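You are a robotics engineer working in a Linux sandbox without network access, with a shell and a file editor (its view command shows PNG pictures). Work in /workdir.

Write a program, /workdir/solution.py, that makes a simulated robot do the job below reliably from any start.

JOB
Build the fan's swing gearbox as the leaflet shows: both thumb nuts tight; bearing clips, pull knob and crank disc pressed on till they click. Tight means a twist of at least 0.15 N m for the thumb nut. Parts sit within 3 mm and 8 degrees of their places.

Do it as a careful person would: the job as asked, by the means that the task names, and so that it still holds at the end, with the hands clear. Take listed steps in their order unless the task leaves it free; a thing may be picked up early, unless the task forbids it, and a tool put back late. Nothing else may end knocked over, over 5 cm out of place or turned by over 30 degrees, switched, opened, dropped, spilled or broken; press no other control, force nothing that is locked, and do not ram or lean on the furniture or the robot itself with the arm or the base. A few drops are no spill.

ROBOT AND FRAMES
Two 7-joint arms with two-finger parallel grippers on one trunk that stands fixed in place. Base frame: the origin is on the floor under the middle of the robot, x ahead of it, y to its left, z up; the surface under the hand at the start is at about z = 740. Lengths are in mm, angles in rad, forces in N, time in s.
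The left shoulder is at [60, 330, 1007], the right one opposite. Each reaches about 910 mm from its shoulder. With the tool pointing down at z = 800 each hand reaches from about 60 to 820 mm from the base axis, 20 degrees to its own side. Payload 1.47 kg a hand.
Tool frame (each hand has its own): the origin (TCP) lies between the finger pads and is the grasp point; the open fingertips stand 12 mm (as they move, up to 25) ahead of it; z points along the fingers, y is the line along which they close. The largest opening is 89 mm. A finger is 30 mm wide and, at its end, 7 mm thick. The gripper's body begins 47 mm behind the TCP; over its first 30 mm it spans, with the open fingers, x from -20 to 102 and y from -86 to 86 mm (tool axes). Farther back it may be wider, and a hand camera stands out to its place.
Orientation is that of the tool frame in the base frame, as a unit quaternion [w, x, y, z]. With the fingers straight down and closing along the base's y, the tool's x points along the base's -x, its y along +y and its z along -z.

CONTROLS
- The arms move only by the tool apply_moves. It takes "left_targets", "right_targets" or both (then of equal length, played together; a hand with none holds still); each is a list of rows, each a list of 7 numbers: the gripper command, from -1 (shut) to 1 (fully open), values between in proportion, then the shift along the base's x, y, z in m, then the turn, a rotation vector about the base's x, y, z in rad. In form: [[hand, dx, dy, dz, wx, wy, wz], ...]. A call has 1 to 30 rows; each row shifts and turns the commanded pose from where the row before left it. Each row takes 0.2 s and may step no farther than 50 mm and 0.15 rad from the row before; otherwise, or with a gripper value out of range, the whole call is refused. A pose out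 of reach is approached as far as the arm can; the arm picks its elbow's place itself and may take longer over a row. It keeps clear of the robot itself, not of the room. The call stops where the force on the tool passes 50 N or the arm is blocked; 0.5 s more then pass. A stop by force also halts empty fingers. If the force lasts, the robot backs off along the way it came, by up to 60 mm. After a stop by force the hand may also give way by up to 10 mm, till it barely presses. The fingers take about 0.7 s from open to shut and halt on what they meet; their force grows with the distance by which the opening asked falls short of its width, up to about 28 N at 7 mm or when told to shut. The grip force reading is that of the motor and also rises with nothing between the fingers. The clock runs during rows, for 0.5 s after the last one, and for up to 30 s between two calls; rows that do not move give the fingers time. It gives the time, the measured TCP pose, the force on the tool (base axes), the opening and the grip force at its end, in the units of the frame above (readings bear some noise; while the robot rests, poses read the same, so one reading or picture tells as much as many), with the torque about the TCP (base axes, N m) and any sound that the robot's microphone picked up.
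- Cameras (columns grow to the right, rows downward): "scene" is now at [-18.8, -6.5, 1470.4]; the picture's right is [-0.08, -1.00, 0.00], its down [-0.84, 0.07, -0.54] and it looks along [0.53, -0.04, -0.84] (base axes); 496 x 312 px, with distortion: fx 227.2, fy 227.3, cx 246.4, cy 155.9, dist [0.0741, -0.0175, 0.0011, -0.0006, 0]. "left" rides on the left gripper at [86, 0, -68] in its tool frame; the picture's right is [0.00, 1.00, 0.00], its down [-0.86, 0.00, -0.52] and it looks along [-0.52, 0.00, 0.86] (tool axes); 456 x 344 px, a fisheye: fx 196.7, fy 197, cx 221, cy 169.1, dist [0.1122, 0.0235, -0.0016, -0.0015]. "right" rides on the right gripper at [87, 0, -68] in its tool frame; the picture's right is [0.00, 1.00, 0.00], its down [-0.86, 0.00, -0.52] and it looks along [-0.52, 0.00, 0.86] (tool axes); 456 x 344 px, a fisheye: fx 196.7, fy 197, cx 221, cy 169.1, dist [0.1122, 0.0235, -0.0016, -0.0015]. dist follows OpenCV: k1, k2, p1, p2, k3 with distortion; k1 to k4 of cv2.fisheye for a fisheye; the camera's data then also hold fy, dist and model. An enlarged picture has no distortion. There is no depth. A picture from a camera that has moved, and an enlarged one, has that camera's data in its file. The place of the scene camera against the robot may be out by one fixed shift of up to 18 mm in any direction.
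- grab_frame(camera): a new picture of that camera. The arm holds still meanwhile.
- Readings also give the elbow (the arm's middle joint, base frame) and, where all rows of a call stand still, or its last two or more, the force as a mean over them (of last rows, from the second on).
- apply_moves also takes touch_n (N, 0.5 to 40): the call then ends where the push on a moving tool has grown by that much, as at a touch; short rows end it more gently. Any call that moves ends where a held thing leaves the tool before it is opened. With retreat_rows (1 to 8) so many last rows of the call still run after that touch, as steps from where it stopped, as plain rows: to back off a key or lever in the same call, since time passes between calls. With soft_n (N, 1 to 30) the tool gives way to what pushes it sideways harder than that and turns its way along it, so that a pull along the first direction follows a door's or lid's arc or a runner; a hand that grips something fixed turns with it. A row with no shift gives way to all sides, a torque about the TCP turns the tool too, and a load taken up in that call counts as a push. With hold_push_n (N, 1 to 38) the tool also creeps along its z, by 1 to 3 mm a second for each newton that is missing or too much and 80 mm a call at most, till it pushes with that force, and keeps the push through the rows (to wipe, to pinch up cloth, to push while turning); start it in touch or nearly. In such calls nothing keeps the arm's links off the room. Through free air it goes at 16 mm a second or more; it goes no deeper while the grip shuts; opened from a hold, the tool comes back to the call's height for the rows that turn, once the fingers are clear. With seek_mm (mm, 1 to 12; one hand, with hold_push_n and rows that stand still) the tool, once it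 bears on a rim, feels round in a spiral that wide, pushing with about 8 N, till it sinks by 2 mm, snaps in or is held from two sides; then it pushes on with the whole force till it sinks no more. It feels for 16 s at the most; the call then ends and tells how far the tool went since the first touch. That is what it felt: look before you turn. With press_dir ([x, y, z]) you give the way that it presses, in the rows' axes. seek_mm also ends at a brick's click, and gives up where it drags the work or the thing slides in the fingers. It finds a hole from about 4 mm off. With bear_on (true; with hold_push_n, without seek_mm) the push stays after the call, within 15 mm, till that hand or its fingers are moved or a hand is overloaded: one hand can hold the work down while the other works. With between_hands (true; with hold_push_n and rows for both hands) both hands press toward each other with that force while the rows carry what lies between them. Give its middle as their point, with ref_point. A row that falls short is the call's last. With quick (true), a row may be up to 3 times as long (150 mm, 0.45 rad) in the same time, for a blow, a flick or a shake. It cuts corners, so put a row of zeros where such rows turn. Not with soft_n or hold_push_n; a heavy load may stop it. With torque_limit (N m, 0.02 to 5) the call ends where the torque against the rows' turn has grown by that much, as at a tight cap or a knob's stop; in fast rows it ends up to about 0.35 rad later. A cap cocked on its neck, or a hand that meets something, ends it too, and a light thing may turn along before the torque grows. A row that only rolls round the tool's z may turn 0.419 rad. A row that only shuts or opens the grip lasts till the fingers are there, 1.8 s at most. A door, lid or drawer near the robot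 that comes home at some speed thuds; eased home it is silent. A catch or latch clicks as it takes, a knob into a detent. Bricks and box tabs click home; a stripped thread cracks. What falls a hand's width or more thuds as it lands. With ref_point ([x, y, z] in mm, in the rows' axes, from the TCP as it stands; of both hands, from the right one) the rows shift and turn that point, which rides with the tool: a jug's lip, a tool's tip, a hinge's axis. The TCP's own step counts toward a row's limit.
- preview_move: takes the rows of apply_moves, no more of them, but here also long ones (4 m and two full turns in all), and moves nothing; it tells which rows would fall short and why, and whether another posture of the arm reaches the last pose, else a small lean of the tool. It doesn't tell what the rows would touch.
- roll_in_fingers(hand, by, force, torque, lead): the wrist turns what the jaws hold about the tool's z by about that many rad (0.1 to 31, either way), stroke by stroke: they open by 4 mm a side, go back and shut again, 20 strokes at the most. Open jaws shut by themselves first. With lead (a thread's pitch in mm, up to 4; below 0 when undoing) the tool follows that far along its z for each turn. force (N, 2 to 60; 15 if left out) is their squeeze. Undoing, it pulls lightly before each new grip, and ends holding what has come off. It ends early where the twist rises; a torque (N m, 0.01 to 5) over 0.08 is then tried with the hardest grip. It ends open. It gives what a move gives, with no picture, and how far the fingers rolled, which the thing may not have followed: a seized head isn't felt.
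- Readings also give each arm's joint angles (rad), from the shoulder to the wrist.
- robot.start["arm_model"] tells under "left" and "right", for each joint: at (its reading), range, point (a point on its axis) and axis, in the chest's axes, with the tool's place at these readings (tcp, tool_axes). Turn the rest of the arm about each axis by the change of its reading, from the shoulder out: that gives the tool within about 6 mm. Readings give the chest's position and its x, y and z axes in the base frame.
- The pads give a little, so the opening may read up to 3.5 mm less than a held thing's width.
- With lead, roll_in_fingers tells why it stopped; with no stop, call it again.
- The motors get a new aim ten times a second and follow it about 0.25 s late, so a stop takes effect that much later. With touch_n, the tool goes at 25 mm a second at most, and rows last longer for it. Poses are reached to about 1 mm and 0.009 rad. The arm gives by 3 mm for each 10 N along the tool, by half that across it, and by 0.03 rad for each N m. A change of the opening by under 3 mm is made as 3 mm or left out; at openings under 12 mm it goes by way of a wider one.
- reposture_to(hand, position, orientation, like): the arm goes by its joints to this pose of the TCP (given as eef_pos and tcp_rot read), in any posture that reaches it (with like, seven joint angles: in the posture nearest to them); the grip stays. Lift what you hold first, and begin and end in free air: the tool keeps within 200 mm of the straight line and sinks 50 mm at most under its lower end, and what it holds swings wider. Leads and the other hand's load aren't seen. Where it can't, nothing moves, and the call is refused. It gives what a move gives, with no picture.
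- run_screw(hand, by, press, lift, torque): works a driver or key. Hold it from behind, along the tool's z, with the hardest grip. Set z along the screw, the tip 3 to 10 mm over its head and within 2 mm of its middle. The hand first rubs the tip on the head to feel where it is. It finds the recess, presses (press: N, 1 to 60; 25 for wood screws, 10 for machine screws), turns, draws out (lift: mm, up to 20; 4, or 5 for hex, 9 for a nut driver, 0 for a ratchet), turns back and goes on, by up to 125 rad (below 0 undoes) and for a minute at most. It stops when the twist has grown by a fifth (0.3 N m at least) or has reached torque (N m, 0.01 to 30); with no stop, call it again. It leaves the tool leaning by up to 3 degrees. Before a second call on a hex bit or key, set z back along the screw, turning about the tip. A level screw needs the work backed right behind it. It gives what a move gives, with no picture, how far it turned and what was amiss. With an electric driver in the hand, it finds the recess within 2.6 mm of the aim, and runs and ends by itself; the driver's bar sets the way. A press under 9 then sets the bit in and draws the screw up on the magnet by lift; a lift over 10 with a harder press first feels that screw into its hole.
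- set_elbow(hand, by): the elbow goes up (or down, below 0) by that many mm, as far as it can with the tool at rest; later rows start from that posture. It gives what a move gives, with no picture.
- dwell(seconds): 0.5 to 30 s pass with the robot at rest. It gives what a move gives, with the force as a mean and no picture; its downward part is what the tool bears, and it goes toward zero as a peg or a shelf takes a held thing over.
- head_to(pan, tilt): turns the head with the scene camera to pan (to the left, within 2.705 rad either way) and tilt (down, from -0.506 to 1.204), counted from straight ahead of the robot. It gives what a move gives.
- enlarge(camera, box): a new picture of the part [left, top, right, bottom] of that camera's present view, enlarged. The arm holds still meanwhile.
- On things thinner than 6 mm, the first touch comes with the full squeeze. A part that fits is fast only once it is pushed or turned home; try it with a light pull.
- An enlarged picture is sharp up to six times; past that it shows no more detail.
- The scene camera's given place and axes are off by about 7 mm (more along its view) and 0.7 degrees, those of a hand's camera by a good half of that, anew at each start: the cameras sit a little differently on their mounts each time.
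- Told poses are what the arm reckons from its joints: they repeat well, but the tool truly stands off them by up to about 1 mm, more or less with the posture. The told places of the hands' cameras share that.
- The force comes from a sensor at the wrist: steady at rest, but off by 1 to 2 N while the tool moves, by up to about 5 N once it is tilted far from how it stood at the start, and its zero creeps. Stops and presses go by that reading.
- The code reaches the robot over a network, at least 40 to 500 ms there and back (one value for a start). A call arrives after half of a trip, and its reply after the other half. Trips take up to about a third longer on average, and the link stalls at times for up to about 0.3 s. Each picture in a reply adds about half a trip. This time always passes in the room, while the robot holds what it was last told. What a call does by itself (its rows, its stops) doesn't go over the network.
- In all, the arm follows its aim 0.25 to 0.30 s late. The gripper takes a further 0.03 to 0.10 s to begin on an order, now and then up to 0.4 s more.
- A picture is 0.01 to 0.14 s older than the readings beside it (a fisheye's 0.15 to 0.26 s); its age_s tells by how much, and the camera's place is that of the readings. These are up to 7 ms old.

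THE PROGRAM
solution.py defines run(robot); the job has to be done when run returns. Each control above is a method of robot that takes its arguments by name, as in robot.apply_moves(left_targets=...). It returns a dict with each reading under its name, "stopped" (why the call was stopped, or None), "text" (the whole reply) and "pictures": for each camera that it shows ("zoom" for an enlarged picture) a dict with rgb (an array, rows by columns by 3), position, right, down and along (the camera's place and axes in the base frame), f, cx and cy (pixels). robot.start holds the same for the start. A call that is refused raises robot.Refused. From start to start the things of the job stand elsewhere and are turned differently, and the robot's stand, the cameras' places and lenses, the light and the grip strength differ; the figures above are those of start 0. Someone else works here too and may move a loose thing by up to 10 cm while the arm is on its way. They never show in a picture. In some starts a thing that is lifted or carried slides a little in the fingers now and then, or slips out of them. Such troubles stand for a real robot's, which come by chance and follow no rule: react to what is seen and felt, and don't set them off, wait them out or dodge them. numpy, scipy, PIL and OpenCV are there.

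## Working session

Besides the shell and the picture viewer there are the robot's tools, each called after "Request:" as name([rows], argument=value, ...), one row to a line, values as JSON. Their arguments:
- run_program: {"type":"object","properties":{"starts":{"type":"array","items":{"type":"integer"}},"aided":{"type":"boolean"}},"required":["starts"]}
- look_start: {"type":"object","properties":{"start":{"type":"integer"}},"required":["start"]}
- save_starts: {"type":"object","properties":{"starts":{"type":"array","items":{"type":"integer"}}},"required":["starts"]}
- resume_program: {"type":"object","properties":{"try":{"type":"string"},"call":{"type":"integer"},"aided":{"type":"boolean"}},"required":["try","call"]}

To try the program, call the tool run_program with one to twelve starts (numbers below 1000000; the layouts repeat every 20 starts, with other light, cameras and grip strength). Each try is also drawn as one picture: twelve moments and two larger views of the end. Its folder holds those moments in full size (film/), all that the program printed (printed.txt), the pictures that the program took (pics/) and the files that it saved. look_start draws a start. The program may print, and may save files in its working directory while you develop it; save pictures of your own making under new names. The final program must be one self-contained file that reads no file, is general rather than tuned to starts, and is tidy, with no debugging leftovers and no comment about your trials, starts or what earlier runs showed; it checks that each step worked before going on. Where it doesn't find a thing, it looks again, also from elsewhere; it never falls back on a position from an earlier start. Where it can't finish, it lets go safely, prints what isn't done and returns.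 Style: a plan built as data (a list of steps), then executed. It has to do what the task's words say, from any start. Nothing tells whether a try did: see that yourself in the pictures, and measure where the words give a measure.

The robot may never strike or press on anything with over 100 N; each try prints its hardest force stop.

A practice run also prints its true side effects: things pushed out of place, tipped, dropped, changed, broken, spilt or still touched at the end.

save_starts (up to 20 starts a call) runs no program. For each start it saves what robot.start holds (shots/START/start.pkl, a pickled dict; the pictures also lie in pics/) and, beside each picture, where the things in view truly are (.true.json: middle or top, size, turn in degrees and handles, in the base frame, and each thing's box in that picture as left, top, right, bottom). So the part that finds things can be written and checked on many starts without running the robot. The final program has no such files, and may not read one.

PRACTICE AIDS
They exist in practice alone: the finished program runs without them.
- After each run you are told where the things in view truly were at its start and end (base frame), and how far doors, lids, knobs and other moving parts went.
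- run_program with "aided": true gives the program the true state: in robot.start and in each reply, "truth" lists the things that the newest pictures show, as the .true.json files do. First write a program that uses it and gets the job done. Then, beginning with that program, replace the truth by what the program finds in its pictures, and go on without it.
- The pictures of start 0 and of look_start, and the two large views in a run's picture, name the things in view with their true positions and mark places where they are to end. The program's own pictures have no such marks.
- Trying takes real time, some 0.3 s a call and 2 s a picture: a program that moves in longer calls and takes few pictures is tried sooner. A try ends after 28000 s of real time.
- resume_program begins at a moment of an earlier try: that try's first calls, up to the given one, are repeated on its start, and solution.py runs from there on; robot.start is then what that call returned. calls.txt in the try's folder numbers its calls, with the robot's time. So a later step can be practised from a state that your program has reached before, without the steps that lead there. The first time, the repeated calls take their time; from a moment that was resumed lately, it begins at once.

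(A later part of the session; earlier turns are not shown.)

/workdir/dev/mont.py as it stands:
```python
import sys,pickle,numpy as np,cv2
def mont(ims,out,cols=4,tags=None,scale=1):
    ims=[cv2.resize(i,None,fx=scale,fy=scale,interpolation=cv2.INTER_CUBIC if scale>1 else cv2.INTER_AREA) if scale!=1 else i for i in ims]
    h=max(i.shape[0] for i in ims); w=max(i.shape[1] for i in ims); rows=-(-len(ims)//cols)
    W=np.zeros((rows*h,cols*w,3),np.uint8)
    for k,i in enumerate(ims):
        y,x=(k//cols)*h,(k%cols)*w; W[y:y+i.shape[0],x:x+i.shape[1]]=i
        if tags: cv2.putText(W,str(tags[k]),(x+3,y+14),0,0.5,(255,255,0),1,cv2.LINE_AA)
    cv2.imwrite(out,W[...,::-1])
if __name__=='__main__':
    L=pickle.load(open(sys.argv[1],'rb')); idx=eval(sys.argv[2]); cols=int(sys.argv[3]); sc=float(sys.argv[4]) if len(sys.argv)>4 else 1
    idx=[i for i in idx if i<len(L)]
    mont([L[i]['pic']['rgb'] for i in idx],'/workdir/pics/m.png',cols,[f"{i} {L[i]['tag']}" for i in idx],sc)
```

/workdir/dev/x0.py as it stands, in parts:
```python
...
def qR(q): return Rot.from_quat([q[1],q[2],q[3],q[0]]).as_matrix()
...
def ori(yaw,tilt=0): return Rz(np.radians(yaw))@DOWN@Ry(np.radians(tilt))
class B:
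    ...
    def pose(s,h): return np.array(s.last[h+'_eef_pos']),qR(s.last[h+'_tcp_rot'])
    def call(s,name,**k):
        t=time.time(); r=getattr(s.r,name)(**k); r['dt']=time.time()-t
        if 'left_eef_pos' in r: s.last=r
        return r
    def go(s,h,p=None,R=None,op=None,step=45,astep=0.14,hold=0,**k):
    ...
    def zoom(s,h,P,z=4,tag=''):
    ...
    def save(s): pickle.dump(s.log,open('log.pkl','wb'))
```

View /workdir/pics/m.png

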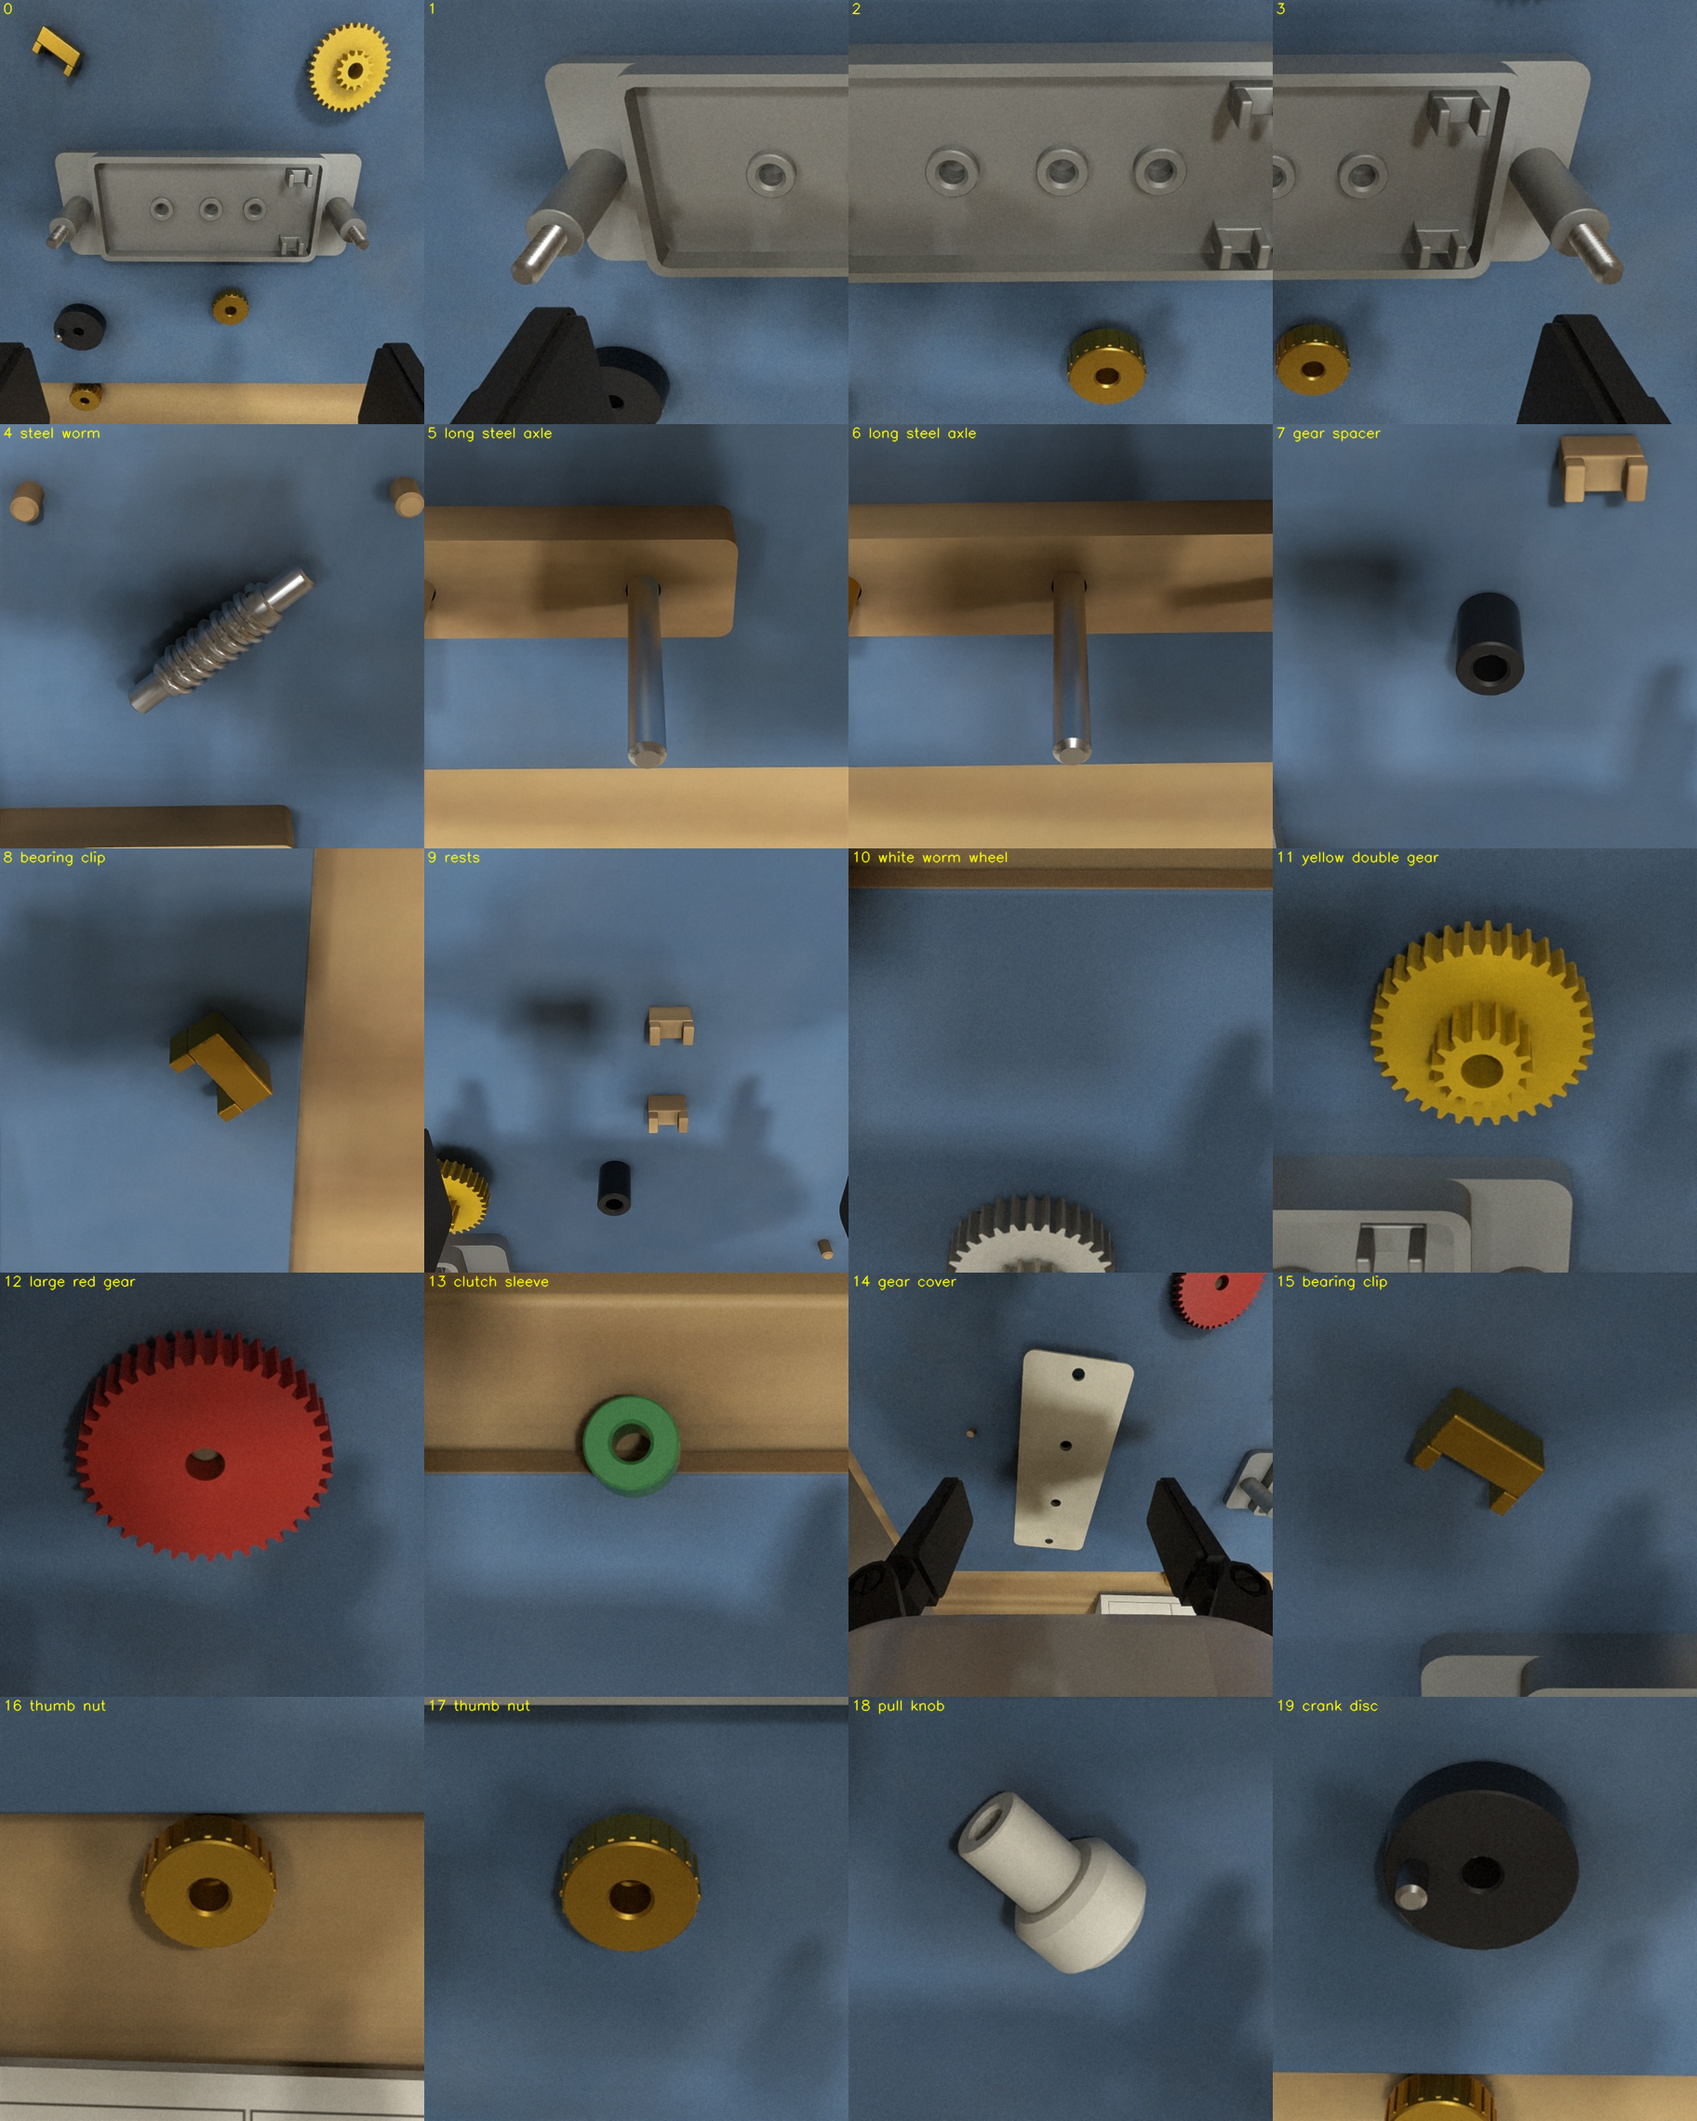

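```bash
cd /workdir; python3 - <<'E'
import pickle,numpy as np,sys
sys.path.insert(0,'dev'); from x0 import *
np.set_printoptions(precision=4,suppress=True,linewidth=150)
for h in ('left','right'):
    A=[]
    for s in range(20):
        d=pickle.load(open(f'shots/{s}/start.pkl','rb')); c=d['pictures'][h]
        R=qR(d[h+'_tcp_rot']); A.append([*(R.T@(c['position']-d[h+'_eef_pos'])),*(R.T@c['along']),*(R.T@c['right']),c['cx'],c['cy'],c['fy'],*c['dist']])
    print(np.mean(A,0),'\n',np.std(A,0))
E
cat dev/x0.py > solution.py; cat >> solution.py <<'E'
def run(robot):
    np.set_printoptions(precision=2,suppress=True,linewidth=170)
    b=B(robot); h='right'
    cmd=[np.array(robot.start['right_eef_pos']),qR(robot.start['right_tcp_rot'])]
    def show(tag):
        p,R=b.pose(h); print(f"{tag:14s}",b.last['time_s'],p-cmd[0],Rot.from_matrix(R@cmd[1].T).as_rotvec()*1000,b.last['right_ft_force'],b.last.get('right_mean force'))
    def mv(d,w=(0,0,0),n=1,hold=0):
        b.call('apply_moves',right_targets=[[1,*[x/1000/n for x in d],*[x/n for x in w]]]*n+[[1,0,0,0,0,0,0]]*hold)
        cmd[0]=cmd[0]+d; cmd[1]=Rot.from_rotvec(w).as_matrix()@cmd[1]; show(str(d))
    def dw(t=0.5): b.call('dwell',seconds=t); show('dwell')
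    dw();mv((60,100,-150),n=5);dw();dw();dw(2);dw(5);mv((0,0,0));mv((0,0,0))
    for d in [(0.3,0,0)]*3+[(-0.3,0,0)]*3+[(0,0.3,0)]*3+[(0,0,-0.3)]*3+[(0,0,0.3)]*3: mv(d)
    mv((0,0,0),(0,0,-1.5),n=11);dw();dw();dw()
    mv((0,-100,0),n=3,hold=5);dw();mv((0,100,0),n=10);dw()
    mv((0,0,-20),n=4);dw();mv((0,0,20),n=4);dw()
    for o in (88.8,70,50,30,20,15,10,6,3,0,10,12,14,20,21,24,30):
        r=b.call('apply_moves',right_targets=[[o/44.4-1,0,0,0,0,0,0]]); print(o,r['right_opening'],r['right_gripper_force'],r['time_s'],end=' | ')
    print()
    b.go('left',[400,300,950],ori(0))
    for yaw,tilt in ((0,0),(-90,0),(-180,0),(-270,0),(-270,-25),(-180,-30),(-90,-25),(0,-30)):
        R=ori(yaw,tilt); p=np.array([487,-50,765])-R@np.array([-20,0,100])
        b.go(h,p,R,op=88.8,hold=3); print(yaw,tilt,p,b.last['right_eef_pos'],b.last['right_joint angles'])
        b.zoom(h,[487,-50,770],2.4,f'case {yaw} {tilt}')
        for y in (-105,5): b.zoom(h,[487,y,770],4.5,f'case {yaw} {tilt}')
    b.save()
E
```

```text
[ 87.1885  -0.2397 -67.3438  -0.5171   0.0001   0.8559   0.0002   1.       0.     221.     169.1    197.       0.1122   0.0235  -0.0016  -0.0015] 
 [0.1771 0.1578 0.1666 0.0006 0.0011 0.0003 0.0012 0.     0.0011 0.     0.     0.     0.     0.     0.     0.    ]
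[ 86.7883   0.6247 -66.6038  -0.5172  -0.0002   0.8559  -0.0002   1.       0.0001 221.     169.1    197.       0.1122   0.0235  -0.0016  -0.0015] 
 [0.3991 0.1505 0.5547 0.0008 0.0009 0.0005 0.0009 0.     0.0011 0.     0.     0.     0.     0.     0.     0.    ]
```

Request:
run_program(starts=[0])

```text
start 0: the program ran to its end; ended at 103 s after 85 calls; force stops 0; side effects: none; picture: runs/005_start0/film.png
truly, at the start (base frame, mm): steel worm middle [498.0, 210.0, 753.0], turned -137.0 degrees; long steel axle middle [562.0, 209.0, 775.0], turned -90.0 degrees; long steel axle middle [562.0, 165.0, 775.0], turned -90.0 degrees; white worm wheel middle [298.0, -33.0, 756.0], turned 173.0 degrees; yellow double gear middle [418.0, 13.0, 760.0], turned 26.0 degrees; gear spacer middle [418.0, 80.0, 756.0], turned -167.0 degrees; large red gear middle [352.0, -195.0, 757.0], turned -90.0 degrees; clutch sleeve middle [271.0, 23.0, 749.0], turned -90.0 degrees; gear cover middle [464.0, -275.0, 761.0], turned -8.0 degrees; bearing clip middle [412.0, -119.0, 752.0], turned -126.0 degrees; bearing clip middle [513.0, 323.0, 752.0], turned -143.0 degrees; thumb nut middle [640.0, -142.0, 746.0], turned -89.0 degrees; thumb nut middle [552.0, -36.0, 754.0], turned 124.0 degrees; pull knob middle [324.0, -102.0, 758.0], turned -137.0 degrees; crank disc middle [571.0, -134.0, 757.0], turned -93.0 degrees; gear case middle [487.0, -50.0, 774.0], turned -90.0 degrees
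truly, at the end (base frame, mm): steel worm middle [498.0, 210.0, 753.0], turned -137.0 degrees; long steel axle middle [562.0, 209.0, 775.0], turned -90.0 degrees; short brass axle middle [562.0, 121.0, 765.0], turned -90.0 degrees; long steel axle middle [562.0, 165.0, 775.0], turned -90.0 degrees; white worm wheel middle [298.0, -33.0, 756.0], turned 173.0 degrees; yellow double gear middle [418.0, 13.0, 760.0], turned 26.0 degrees; gear spacer middle [418.0, 80.0, 756.0], turned -167.0 degrees; large red gear middle [352.0, -195.0, 757.0], turned -90.0 degrees; clutch sleeve middle [271.0, 23.0, 749.0], turned -90.0 degrees; gear cover middle [464.0, -275.0, 761.0], turned -8.0 degrees; bearing clip middle [412.0, -119.0, 752.0], turned -126.0 degrees; bearing clip middle [513.0, 323.0, 752.0], turned -143.0 degrees; thumb nut middle [640.0, -142.0, 746.0], turned -89.0 degrees; thumb nut middle [552.0, -36.0, 754.0], turned 124.0 degrees; pull knob middle [324.0, -102.0, 758.0], turned -137.0 degrees; crank disc middle [571.0, -134.0, 757.0], turned -93.0 degrees
[0. 0. 0.] [0.0, 0.0, 0.1] None
(0, 0, -0.3)   26.3 [-0.3  0.  -0.2] [0. 0. 0.] [0.1, 0.0, 0.2] None
(0, 0, 0.3)    27.2 [-0.3  0.  -0.5] [0. 0. 0.] [-0.1, 0.0, 0.2] None
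(0, 0, 0.3)    28.1 [-0.5 -0.1  0.3] [0. 0. 0.] [0.0, -0.2, 0.6] None
(0, 0, 0.3)    29.0 [-0.5 -0.1 -0.1] [0. 0. 0.] [0.1, 0.1, 0.3] None
(0, 0, 0)      31.9 [-0.4 -0.6  0.1] [ 1.46 -1.36  0.72] [-0.1, 0.0, 0.0] None
dwell          33.1 [-0.4 -0.1  0. ] [ 1.46 -1.36  0.72] [0.0, -0.2, 0.4] [-0.04, -0.19, 0.24]
dwell          34.3 [-0.4 -0.2  0. ] [ 1.46 -1.36  0.72] [-0.2, -0.5, 0.4] [-0.06, -0.18, 0.25]
dwell          35.4 [-0.4 -0.2  0. ] [ 1.46 -1.36  0.72] [-0.1, -0.3, 0.3] [-0.05, -0.19, 0.26]
(0, -100, 0)   37.7 [ 0.   0.  -0.6] [ 2.93 -2.72  0.72] [0.3, 0.2, 0.4] [0.06, -0.15, 0.41]
dwell          38.9 [ 0.   0.  -0.7] [ 2.93 -2.72  0.72] [0.0, 0.1, 0.4] [0.17, 0.19, 0.49]
(0, 100, 0)    41.6 [-0.4 -0.4  0.4] [ 1.46 -1.36  0.72] [0.0, -0.1, -0.1] None
dwell          42.8 [-0.3 -0.3  0.5] [ 1.46 -1.36  0.72] [-0.3, 0.0, 0.2] [-0.2, 0.01, 0.27]
(0, 0, -20)    44.3 [-0.3 -0.3 -0.2] [ 1.46 -1.36  0.72] [0.0, -0.2, 0.7] None
dwell          45.5 [-0.4  0.   0.1] [ 1.46 -1.36  0.72] [0.1, -0.2, 0.7] [0.06, -0.04, 0.55]
(0, 0, 20)     47.0 [-0.3 -0.3  0.4] [ 1.46 -1.36  0.72] [0.0, -0.1, 0.2] None
dwell          48.1 [-0.1 -0.4  0.3] [ 1.46 -1.36  0.72] [-0.3, -0.1, 0.2] [-0.18, -0.27, 0.21]
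88.8 88.8 0.0 49.0 | 70 69.9 0.0 50.2 | 50 50.0 0.0 51.3 | 30 30.0 0.0 52.4 | 20 19.9 0.1 53.5 | 15 14.7 0.0 54.6 | 10 10.1 0.1 55.7 | 6 6.1 0.1 57.1 | 3 3.6 0.1 58.6 | 0 0.0 22.9 60.0 | 10 10.1 0.1 61.1 | 12 13.2 0.1 62.6 | 14 13.2 0.0 63.5 | 20 19.9 0.0 64.6 | 21 19.9 0.0 65.5 | 24 23.9 0.0 66.9 | 30 30.0 0.0 68.0 | 
0 0 [467. -50. 865.] [467.1, -49.5, 865.6] [1.421, 0.311, -0.862, 2.084, 0.305, 0.876, -2.754]
-90 0 [487. -30. 865.] [487.5, -30.4, 864.0] [1.58, 0.567, -1.096, 1.948, 0.6, 1.004, -1.375]
-180 0 [507. -50. 865.] [506.5, -49.7, 864.8] [1.639, 0.803, -1.314, 1.899, 0.859, 1.162, 0.0]
-270 0 [487. -70. 865.] [487.6, -70.5, 865.2] [1.761, 1.012, -1.527, 1.988, 1.063, 1.318, 1.422]
-270 -25 [ 487.   -110.39  847.18] [486.9, -109.8, 847.7] [1.63, 0.778, -1.477, 2.22, 1.353, 1.269, 1.021]
-180 -30 [554.32 -50.   841.6 ] [553.2, -50.0, 841.5] [0.853, 1.107, -0.929, 0.988, 0.873, 1.892, 0.105]
-90 -25 [487.    10.39 847.18] [487.5, 9.6, 847.1] [1.497, 0.913, -1.012, 1.499, 0.393, 1.368, -1.1]
0 -30 [419.68 -50.   841.6 ] [419.4, -49.8, 841.1] [2.264, 0.323, -1.51, 2.601, -0.307, 0.154, -2.028]
```

```bash
cd /workdir; d=$(ls -d runs/* | tail -1); echo $d; head -n 38 $d/printed.txt; python3 dev/mont.py $d/log.pkl "[12,13,14,15,16,17,18,19,20,21,22,23]" 3 1.3
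```

```text
runs/005_start0
dwell          1.1 [-0.1 -0.2  0. ] [0. 0. 0.] [0.0, 0.1, 0.1] [0.01, -0.02, -0.01]
(60, 100, -150) 3.0 [-0.5  0.2 -0.2] [-2.  2. -0.] [-0.1, -0.2, 0.3] None
dwell          4.2 [-0.3 -0.1 -0.1] [0. 0. 0.] [-0.1, -0.2, 0.3] [-0.01, -0.13, 0.4]
dwell          5.3 [-0.3 -0.1 -0.1] [0. 0. 0.] [-0.4, -0.2, 0.3] [0.0, -0.11, 0.42]
dwell          8.0 [-0.3 -0.1 -0.1] [0. 0. 0.] [0.1, -0.2, 0.5] [0.0, -0.15, 0.39]
dwell          13.6 [-0.3 -0.1 -0.1] [0. 0. 0.] [0.1, -0.2, 0.4] [-0.01, -0.13, 0.39]
(0, 0, 0)      14.5 [-0.3 -0.1 -0.1] [0. 0. 0.] [-0.1, -0.2, 0.5] [0.02, -0.11, 0.4]
(0, 0, 0)      15.4 [-0.3 -0.1 -0.1] [0. 0. 0.] [-0.1, -0.1, 0.7] [0.01, -0.16, 0.37]
(0.3, 0, 0)    16.3 [ 0.3 -0.1 -0.1] [0. 0. 0.] [-0.1, 0.1, 0.3] None
(0.3, 0, 0)    17.2 [ 0.  -0.2 -0.1] [0. 0. 0.] [-0.5, 0.0, 0.5] None
(0.3, 0, 0)    18.1 [-0.3 -0.1 -0.1] [0. 0. 0.] [-0.2, 0.0, 0.2] None
(-0.3, 0, 0)   19.1 [ 0.  -0.1 -0.1] [0. 0. 0.] [-0.1, 0.0, 0.3] None
(-0.3, 0, 0)   20.0 [ 0.3 -0.1 -0.1] [0. 0. 0.] [-0.1, 0.0, 0.1] None
(-0.3, 0, 0)   20.9 [ 0.6 -0.1 -0.1] [0. 0. 0.] [-0.4, -0.2, 0.1] None
(0, 0.3, 0)    21.8 [ 0.6 -0.4 -0.1] [0. 0. 0.] [-0.1, 0.0, 0.3] None
(0, 0.3, 0)    22.7 [ 0.6 -0.7 -0.1] [0. 0. 0.] [-0.3, 0.2, 0.3] None
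(0, 0.3, 0)    23.6 [-0.4  0.  -0.1] [0. 0. 0.] [0.0, 0.0, 0.2] None
(0, 0, -0.3)   24.5 [-0.4  0.   0.2] [0. 0. 0.] [0.1, 0.2, -0.3] None
(0, 0, -0.3)   25.4 [-0.4 -0.1  0.5] [0. 0. 0.] [0.0, 0.0, 0.1] None
(0, 0, -0.3)   26.3 [-0.3  0.  -0.2] [0. 0. 0.] [0.1, 0.0, 0.2] None
(0, 0, 0.3)    27.2 [-0.3  0.  -0.5] [0. 0. 0.] [-0.1, 0.0, 0.2] None
(0, 0, 0.3)    28.1 [-0.5 -0.1  0.3] [0. 0. 0.] [0.0, -0.2, 0.6] None
(0, 0, 0.3)    29.0 [-0.5 -0.1 -0.1] [0. 0. 0.] [0.1, 0.1, 0.3] None
(0, 0, 0)      31.9 [-0.4 -0.6  0.1] [ 1.46 -1.36  0.72] [-0.1, 0.0, 0.0] None
dwell          33.1 [-0.4 -0.1  0. ] [ 1.46 -1.36  0.72] [0.0, -0.2, 0.4] [-0.04, -0.19, 0.24]
dwell          34.3 [-0.4 -0.2  0. ] [ 1.46 -1.36  0.72] [-0.2, -0.5, 0.4] [-0.06, -0.18, 0.25]
dwell          35.4 [-0.4 -0.2  0. ] [ 1.46 -1.36  0.72] [-0.1, -0.3, 0.3] [-0.05, -0.19, 0.26]
(0, -100, 0)   37.7 [ 0.   0.  -0.6] [ 2.93 -2.72  0.72] [0.3, 0.2, 0.4] [0.06, -0.15, 0.41]
dwell          38.9 [ 0.   0.  -0.7] [ 2.93 -2.72  0.72] [0.0, 0.1, 0.4] [0.17, 0.19, 0.49]
(0, 100, 0)    41.6 [-0.4 -0.4  0.4] [ 1.46 -1.36  0.72] [0.0, -0.1, -0.1] None
dwell          42.8 [-0.3 -0.3  0.5] [ 1.46 -1.36  0.72] [-0.3, 0.0, 0.2] [-0.2, 0.01, 0.27]
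(0, 0, -20)    44.3 [-0.3 -0.3 -0.2] [ 1.46 -1.36  0.72] [0.0, -0.2, 0.7] None
dwell          45.5 [-0.4  0.   0.1] [ 1.46 -1.36  0.72] [0.1, -0.2, 0.7] [0.06, -0.04, 0.55]
(0, 0, 20)     47.0 [-0.3 -0.3  0.4] [ 1.46 -1.36  0.72] [0.0, -0.1, 0.2] None
dwell          48.1 [-0.1 -0.4  0.3] [ 1.46 -1.36  0.72] [-0.3, -0.1, 0.2] [-0.18, -0.27, 0.21]
88.8 88.8 0.0 49.0 | 70 69.9 0.0 50.2 | 50 50.0 0.0 51.3 | 30 30.0 0.0 52.4 | 20 19.9 0.1 53.5 | 15 14.7 0.0 54.6 | 10 10.1 0.1 55.7 | 6 6.1 0.1 57.1 | 3 3.6 0.1 58.6 | 0 0.0 22.9 60.0 | 10 10.1 0.1 61.1 | 12 13.2 0.1 62.6 | 14 13.2 0.0 63.5 | 20 19.9 0.0 64.6 | 21 19.9 0.0 65.5 | 24 23.9 0.0 66.9 | 30 30.0 0.0 68.0 | 
0 0 [467. -50. 865.] [467.1, -49.5, 865.6] [1.421, 0.311, -0.862, 2.084, 0.305, 0.876, -2.754]
-90 0 [487. -30. 865.] [487.5, -30.4, 864.0] [1.58, 0.567, -1.096, 1.948, 0.6, 1.004, -1.375]
```

View /workdir/pics/m.png

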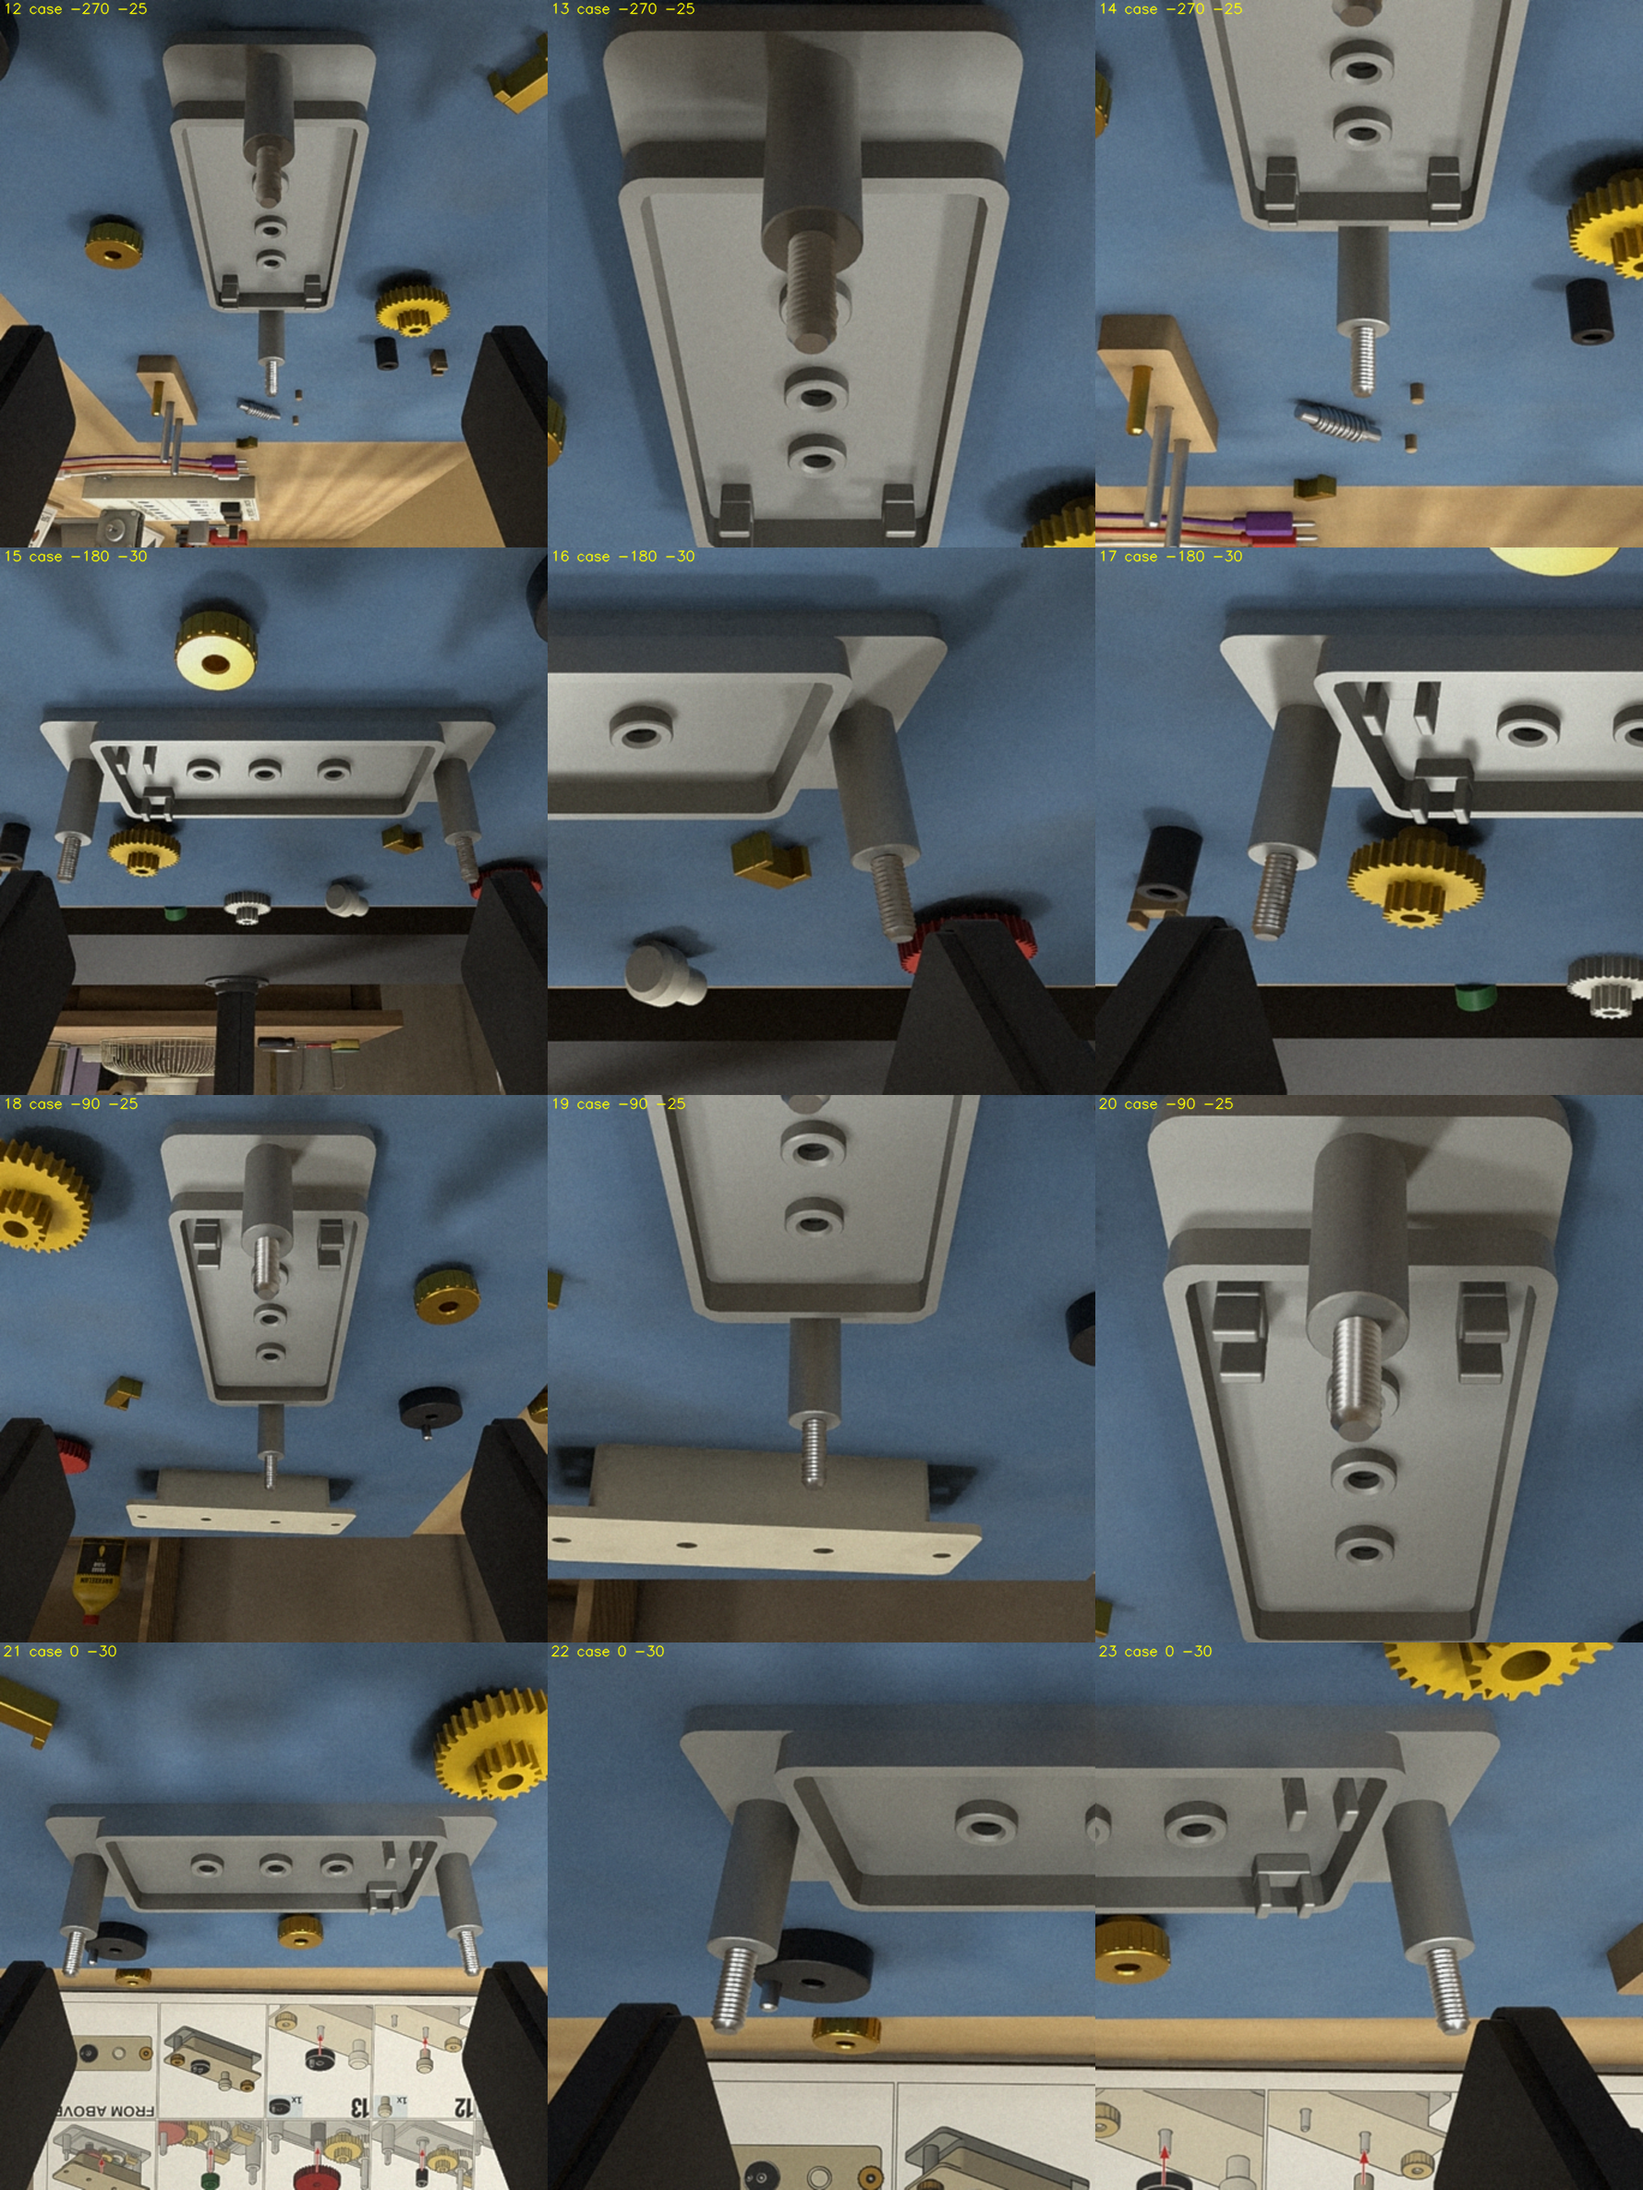

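```bash
cd /workdir; cat > dev/fit0.py <<'E'
import numpy as np, cv2, pickle, sys
from scipy.spatial.transform import Rotation as Rot
from scipy.ndimage import gaussian_filter1d
sys.path.insert(0,'/workdir/dev')
from mont import mont
np.set_printoptions(precision=2,suppress=True,linewidth=170)
def rv(w): return Rot.from_rotvec(w).as_matrix()
class Lathe:
    def __init__(s,out,inn=(),at=(0,0),n=40,skip=()): s.o=np.array(out,float); s.i=np.array(inn,float).reshape(-1,2); s.at=np.array([*at,0.]); s.n=n; s.skip=skip
    def inside(s,P,m=0.06):
        Q=P-s.at; r=np.hypot(Q[...,0],Q[...,1]); z=Q[...,2]
        ok=(z>s.o[0,0]+m)&(z<s.o[-1,0]-m)&(r<np.minimum(np.interp(z-m,*s.o.T),np.interp(z+m,*s.o.T))-m)
        if len(s.i): ok&=r>np.interp(z,*s.i.T,left=-1,right=-1)+m
        return ok
    def edges(s,eye):
        P=[];T=[]; a=np.arange(s.n)*2*np.pi/s.n; c,sn=np.cos(a),np.sin(a); e=eye-s.at
        for k,(z,r) in enumerate(np.r_[s.o,s.i]):
            if k in s.skip: continue
            P.append(np.c_[r*c,r*sn,z+0*c]); T.append(np.c_[-sn,c,0*c])
        d=np.hypot(e[0],e[1]); b=np.arctan2(e[1],e[0]); t=np.linspace(.1,.9,10)[:,None]
        for (z0,r0),(z1,r1) in zip(s.o,s.o[1:]):
            if z1-z0<2.6: continue
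            k=(r1-r0)/(z1-z0); q=np.clip((r0+k*(e[2]-z0))/d,-1,1)
            for sg in(-1,1):
                u=b+sg*np.arccos(q); A=np.array([r0*np.cos(u),r0*np.sin(u),z0]); B=np.array([r1*np.cos(u),r1*np.sin(u),z1])
                P.append(A+t*(B-A)); T.append((B-A)/np.linalg.norm(B-A)+0*t)
        return np.vstack(P)+s.at,np.vstack(T)
class Slab:
    def __init__(s,x0,x1,y0,y1,z0,z1,rc=0,wall=0,n=10,levels=(0,1)): s.lo=np.array([x0,y0,z0],float); s.hi=np.array([x1,y1,z1],float); s.rc=rc; s.wall=wall; s.n=n; s.levels=levels
    def inside(s,P,m=0.06):
        c=(s.lo+s.hi)/2; q=np.abs(P-c)-np.abs(s.hi-s.lo)/2; u=q[...,:2]+s.rc
        d=np.linalg.norm(np.maximum(u,0),axis=-1)+np.minimum(u.max(-1),0)-s.rc
        ok=(d<-m)&(q[...,2]<-m)
        return ok&(d>m-s.wall) if s.wall else ok
    def edges(s,eye):
        P=[];T=[]; c=(s.lo+s.hi)/2; h=np.abs(s.hi-s.lo)/2; t=np.linspace(-.9,.9,s.n)
        for z,ins in [((s.lo[2],s.hi[2])[l],0) for l in s.levels]+([(s.hi[2],s.wall),(s.lo[2],s.wall)] if s.wall else []):
            for sg in(-1,1):
                P.append(np.c_[c[0]+t*(h[0]-s.rc),c[1]+sg*(h[1]-ins)+0*t,z+0*t]); T.append(np.tile([1.,0,0],(s.n,1)))
                P.append(np.c_[c[0]+sg*(h[0]-ins)+0*t,c[1]+t*(h[1]-s.rc),z+0*t]); T.append(np.tile([0.,1,0],(s.n,1)))
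        if not s.rc:
            for a in(-1,1):
                for b in(-1,1): P.append(np.c_[c[0]+a*h[0]+0*t,c[1]+b*h[1]+0*t,c[2]+t*h[2]]); T.append(np.tile([0,0,1.],(s.n,1)))
        return np.vstack(P),np.vstack(T)
def edges(shape,eye):
    E=[p.edges(eye) for p in shape]; return np.vstack([e[0] for e in E]),np.vstack([e[1] for e in E])
STEPS=np.r_[np.arange(.3,4,.4),np.arange(4,70,1.2)]
def visible(shape,P,eye):
    d=eye-P; d/=np.linalg.norm(d,axis=1)[:,None]; Q=P[:,None]+d[:,None]*STEPS[:,None]
    return ~np.any([p.inside(Q).any(1) for p in shape],0)
def proj(pic,C,o,P):
    v=(P-o)@C; return v[:,:2]/v[:,2:]*pic['f']+[pic['cx'],pic['cy']]
def prep(pic):
    if 'im' not in pic: pic['im']=cv2.GaussianBlur(np.log(pic['rgb'].astype(np.float32)+25),(0,0),0.8)
    return pic['im']
def search(pic,uv,nrm,L,thr=0.012):
    im=prep(pic); s=np.arange(-L-1,L+1.01,.5); tg=np.c_[-nrm[:,1],nrm[:,0]]; V=0
    for k in(-2,-1,0,1,2):
        Q=(uv[:,None]+nrm[:,None]*s[:,None]+k*tg[:,None]).astype(np.float32)
        V=V+cv2.remap(im,Q[...,0],Q[...,1],cv2.INTER_CUBIC,borderMode=cv2.BORDER_REPLICATE)/5
    g=np.linalg.norm(V[:,2:]-V[:,:-2],axis=2)/3**.5; s=s[1:-1]
    pk=(g[:,1:-1]>=g[:,:-2])&(g[:,1:-1]>g[:,2:])&(g[:,1:-1]>thr)
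    sc=pk*np.sqrt(g[:,1:-1])*np.exp(-(s[1:-1]/L*1.3)**2); j=sc.argmax(1)+1; i=np.arange(len(j))
    a,b,c=g[i,j-1],g[i,j],g[i,j+1]
    return s[j]+.25*(a-c)/np.minimum(a-2*b+c,-1e-9),sc.max(1)>0
def solve(pics,par,sig,scene,Ls=(14,10,7,5,4,3,3,2),out=None,cols=3,scale=1.4,show=None):
    """scene(par,i)->shape,C,o in the shape's frame (optionally a keep function)"""
    keys=[k for k in sig]; p0=dict(par)
    for L in Ls:
        H=np.diag([1/sig[k]**2 for k in keys]); g=H@np.array([p0[k]-par[k] for k in keys]); dbg=[];res=[]
        for i,pic in enumerate(pics):
            sh,C,o,*kp=scene(par,i); P,T=edges(sh,o); uv=proj(pic,C,o,P)
            m=visible(sh,P,o)&(uv>4).all(1)&(uv<np.array(pic['rgb'].shape[1::-1])-5).all(1)&((P-o)@C[:,2]>5)
            if kp: m&=kp[0](P)
            if m.sum()<2: dbg.append((uv[:0],uv[:0],m[:0])); continue
            t=proj(pic,C,o,P+.05*T)-uv; t/=np.linalg.norm(t,axis=1)[:,None]+1e-12; n=np.c_[t[:,1],-t[:,0]][m]; uv=uv[m]
            d,ok=search(pic,uv,n,L); dbg.append((uv,uv+n*d[:,None],ok)); res.append(np.median(np.abs(d[ok])))
            J=np.zeros((len(uv),len(keys)))
            for a,k in enumerate(keys):
                if '#' in k and int(k.split('#')[1])!=pic.get('grp',i): continue
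                e=min(sig[k]*1e-2,1e-3); s2,C2,o2,*_=scene({**par,k:par[k]+e},i); P2=edges(s2,o)[0]
                if len(P2)==len(P): J[:,a]=((proj(pic,C2,o2,P2[m])-uv)*n).sum(1)/e
            w=ok/(1+(d/(L*.25))**2)**1.5; H+=J.T@(J*w[:,None]); g+=J.T@(w*np.where(ok,d,0))
        if keys:
            for k,x in zip(keys,np.linalg.solve(H,g)): par[k]+=x
    print('res',np.array(res))
    if out:
        ims=[]
        for i,(pic,(a,b,ok)) in enumerate(zip(pics,dbg)):
            if show is not None and i not in show: continue
            im=cv2.resize((255*(pic['rgb']/255)**.7).astype(np.uint8),None,fx=scale,fy=scale,interpolation=cv2.INTER_CUBIC)
            for u,v,k in zip(a,b,ok):
                x,y=np.round((u+.5)*scale-.5).astype(int); im[y:y+2,x:x+2]=(0,255,0) if k and np.linalg.norm(u-v)<1 else (255,0,0)
            ims.append(im)
        mont(ims,out,cols)
    return par
def camof(pic):
    C=np.array([pic['right'],pic['down'],pic['along']]).T; u,_,vt=np.linalg.svd(C); return u@vt,np.array(pic['position'])
def vec(p,n,sfx=''): return np.array([p.get(n+a+sfx,0.) for a in 'xyz'])
def add(par,sig,n,val,s,sfx=''):
    for a,v,t in zip('xyz',val,np.broadcast_to(s,3)):
        par[n+a+sfx]=float(v)
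        if t: sig[n+a+sfx]=t
E
cat > dev/m_case.py <<'E'
from fit0 import *
L=pickle.load(open('/workdir/runs/005_start0/log.pkl','rb'))
for l in L[::3]:
    C,o=camof(l['pic']); print(C.T@(o-l['p']))
pics=[l['pic'] for l in L]
for i,p in enumerate(pics): p['grp']=i//3
dim=dict(x0=-80,x1=80,hy=29.5,t=5,w0=-59,w1=59,wh=13,wall=3,px0=-68,px1=68,pr=6.5,ph=37,sh=53,sr=3,a0=-24,a1=-1,a2=25,br=6,bh=8,hr=3.9,bx=-45,bw=6.5,sw=3.5,by0=16,by1=23,b1=10,b2=18)
def shape(p):
    S=[Slab(p['x0'],p['x1'],-p['hy'],p['hy'],0,p['t'],6,n=20,levels=(1,)),Slab(p['w0'],p['w1'],-p['hy'],p['hy'],p['t'],p['wh'],6,p['wall'],n=20)]
    for x in(p['px0'],p['px1']): S.append(Lathe([(p['t'],p['pr']),(p['ph'],p['pr']),(p['ph']+.01,p['sr']),(p['sh']-1.5,p['sr']),(p['sh'],1.8)],at=(x,0),n=24,skip=(2,3)))
    for x in(p['a0'],p['a1'],p['a2']): S.append(Lathe([(p['t'],p['br']),(p['bh'],p['br'])],[(p['bh']-.8,3.2),(p['bh'],p['hr'])],at=(x,0),n=24,skip=(2,)))
    for s in(-1,1):
        y0,y1=sorted((s*p['by0'],s*p['by1']))
        S.append(Slab(p['bx']-p['bw'],p['bx']+p['bw'],y0,y1,p['t'],p['b1'],n=4))
        for u in(-1,1): S.append(Slab(*sorted((p['bx']+u*p['sw'],p['bx']+u*p['bw'])),y0,y1,p['b1'],p['b2'],n=4,levels=(1,)))
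    return S
def scene(p,i):
    C,o=camof(pics[i]); g=f'#{i//3}'
    o=o+C@vec(p,'c')+vec(p,'e',g); C=rv(vec(p,'f',g))@C@rv(vec(p,'r'))
    R=rv(vec(p,'w'))@rv([0,0,-np.pi/2]); return shape(p),R.T@C,R.T@(o-vec(p,'p'))
if __name__=='__main__':
    par=dict(dim);sig={}
    add(par,sig,'c',(0,0,0),4);add(par,sig,'r',(0,0,0),.01);add(par,sig,'p',(487,-50,748),.3);add(par,sig,'w',(0,0,0),0)
    par=solve(pics,par,sig,scene,Ls=(30,25,20,15,12))
    sig.update({k:2 for k in dim})
    par=solve(pics,par,sig,scene,Ls=(14,12,10,8))
    for g in range(8): add(par,sig,'e',(0,0,0),.3,f'#{g}');add(par,sig,'f',(0,0,0),.001,f'#{g}')
    par=solve(pics,par,sig,scene,Ls=(8,6,5,4,3,2,2),out='/workdir/pics/m.png',show=(2,7,17,20,22,23))
    print({k:round(float(par[k]),2) for k in dim}); print(vec(par,'c'),vec(par,'r')*1000,vec(par,'p'))
    for g in range(8): print(vec(par,'e',f'#{g}'),vec(par,'f',f'#{g}')*1000)
E
cd dev; time python3 m_case.py
```

```text
[   0.57  -40.27 -102.03]
[   0.67  -40.44 -102.34]
[   0.48  -40.38 -101.87]
[   0.57  -40.4  -102.02]
[   0.43  -40.35 -101.98]
[   0.87  -40.47 -102.25]
[   0.49  -40.64 -102.07]
[   0.52  -40.34 -102.04]
res [2.65 3.86 3.78 3.09 3.55 3.6  3.19 2.62 3.31 2.51 1.74 2.4  2.61 2.42 3.02 4.08 4.91 3.9  3.39 4.09 3.41 3.72 2.31 3.42]
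res [1.76 2.3  1.76 1.97 1.76 2.09 2.05 1.75 1.86 1.35 1.81 1.48 1.36 1.76 1.9  2.46 2.22 2.72 1.97 2.19 1.72 2.32 1.76 2.5 ]
res [0.75 0.72 0.67 0.49 0.47 0.48 0.64 0.57 0.71 0.43 0.54 0.63 0.51 0.54 0.57 0.87 0.49 1.01 0.79 0.59 0.61 0.82 0.68 0.96]
{'x0': -79.13, 'x1': 78.16, 'hy': 28.94, 't': 7.53, 'w0': -58.47, 'w1': 58.43, 'wh': 14.74, 'wall': 3.08, 'px0': -67.63, 'px1': 67.45, 'pr': 6.25, 'ph': 39.04, 'sh': 54.76, 'sr': 2.54, 'a0': -24.54, 'a1': -1.13, 'a2': 24.63, 'br': 5.52, 'bh': 9.12, 'hr': 3.53, 'bx': -45.14, 'bw': 5.35, 'sw': 4.21, 'by0': 15.23, 'by1': 22.51, 'b1': 11.44, 'b2': 19.77}
[-0.18  4.86 -2.81] [-7.93  7.79  0.63] [487.04 -49.89 752.16]
[-0.1   0.22 -0.56] [0.51 0.64 0.65]
[-0.03 -0.15 -0.47] [ 0.31 -0.28 -0.53]
[-0.04  0.23 -0.29] [ 0.86 -0.39 -0.06]
[-0.12 -0.06 -0.1 ] [ 0.56  0.3  -0.73]
[ 0.01 -0.49  0.77] [-0.16  0.68  0.41]
[ 0.13 -0.    0.36] [-0.11  0.42 -0.2 ]
[-0.    0.26  0.19] [-0.37  0.51 -0.06]
[ 0.23 -0.07 -0.03] [-0.78 -0.17  0.34]
real	0m48.924s
user	1m1.510s
sys	0m0.540s
```

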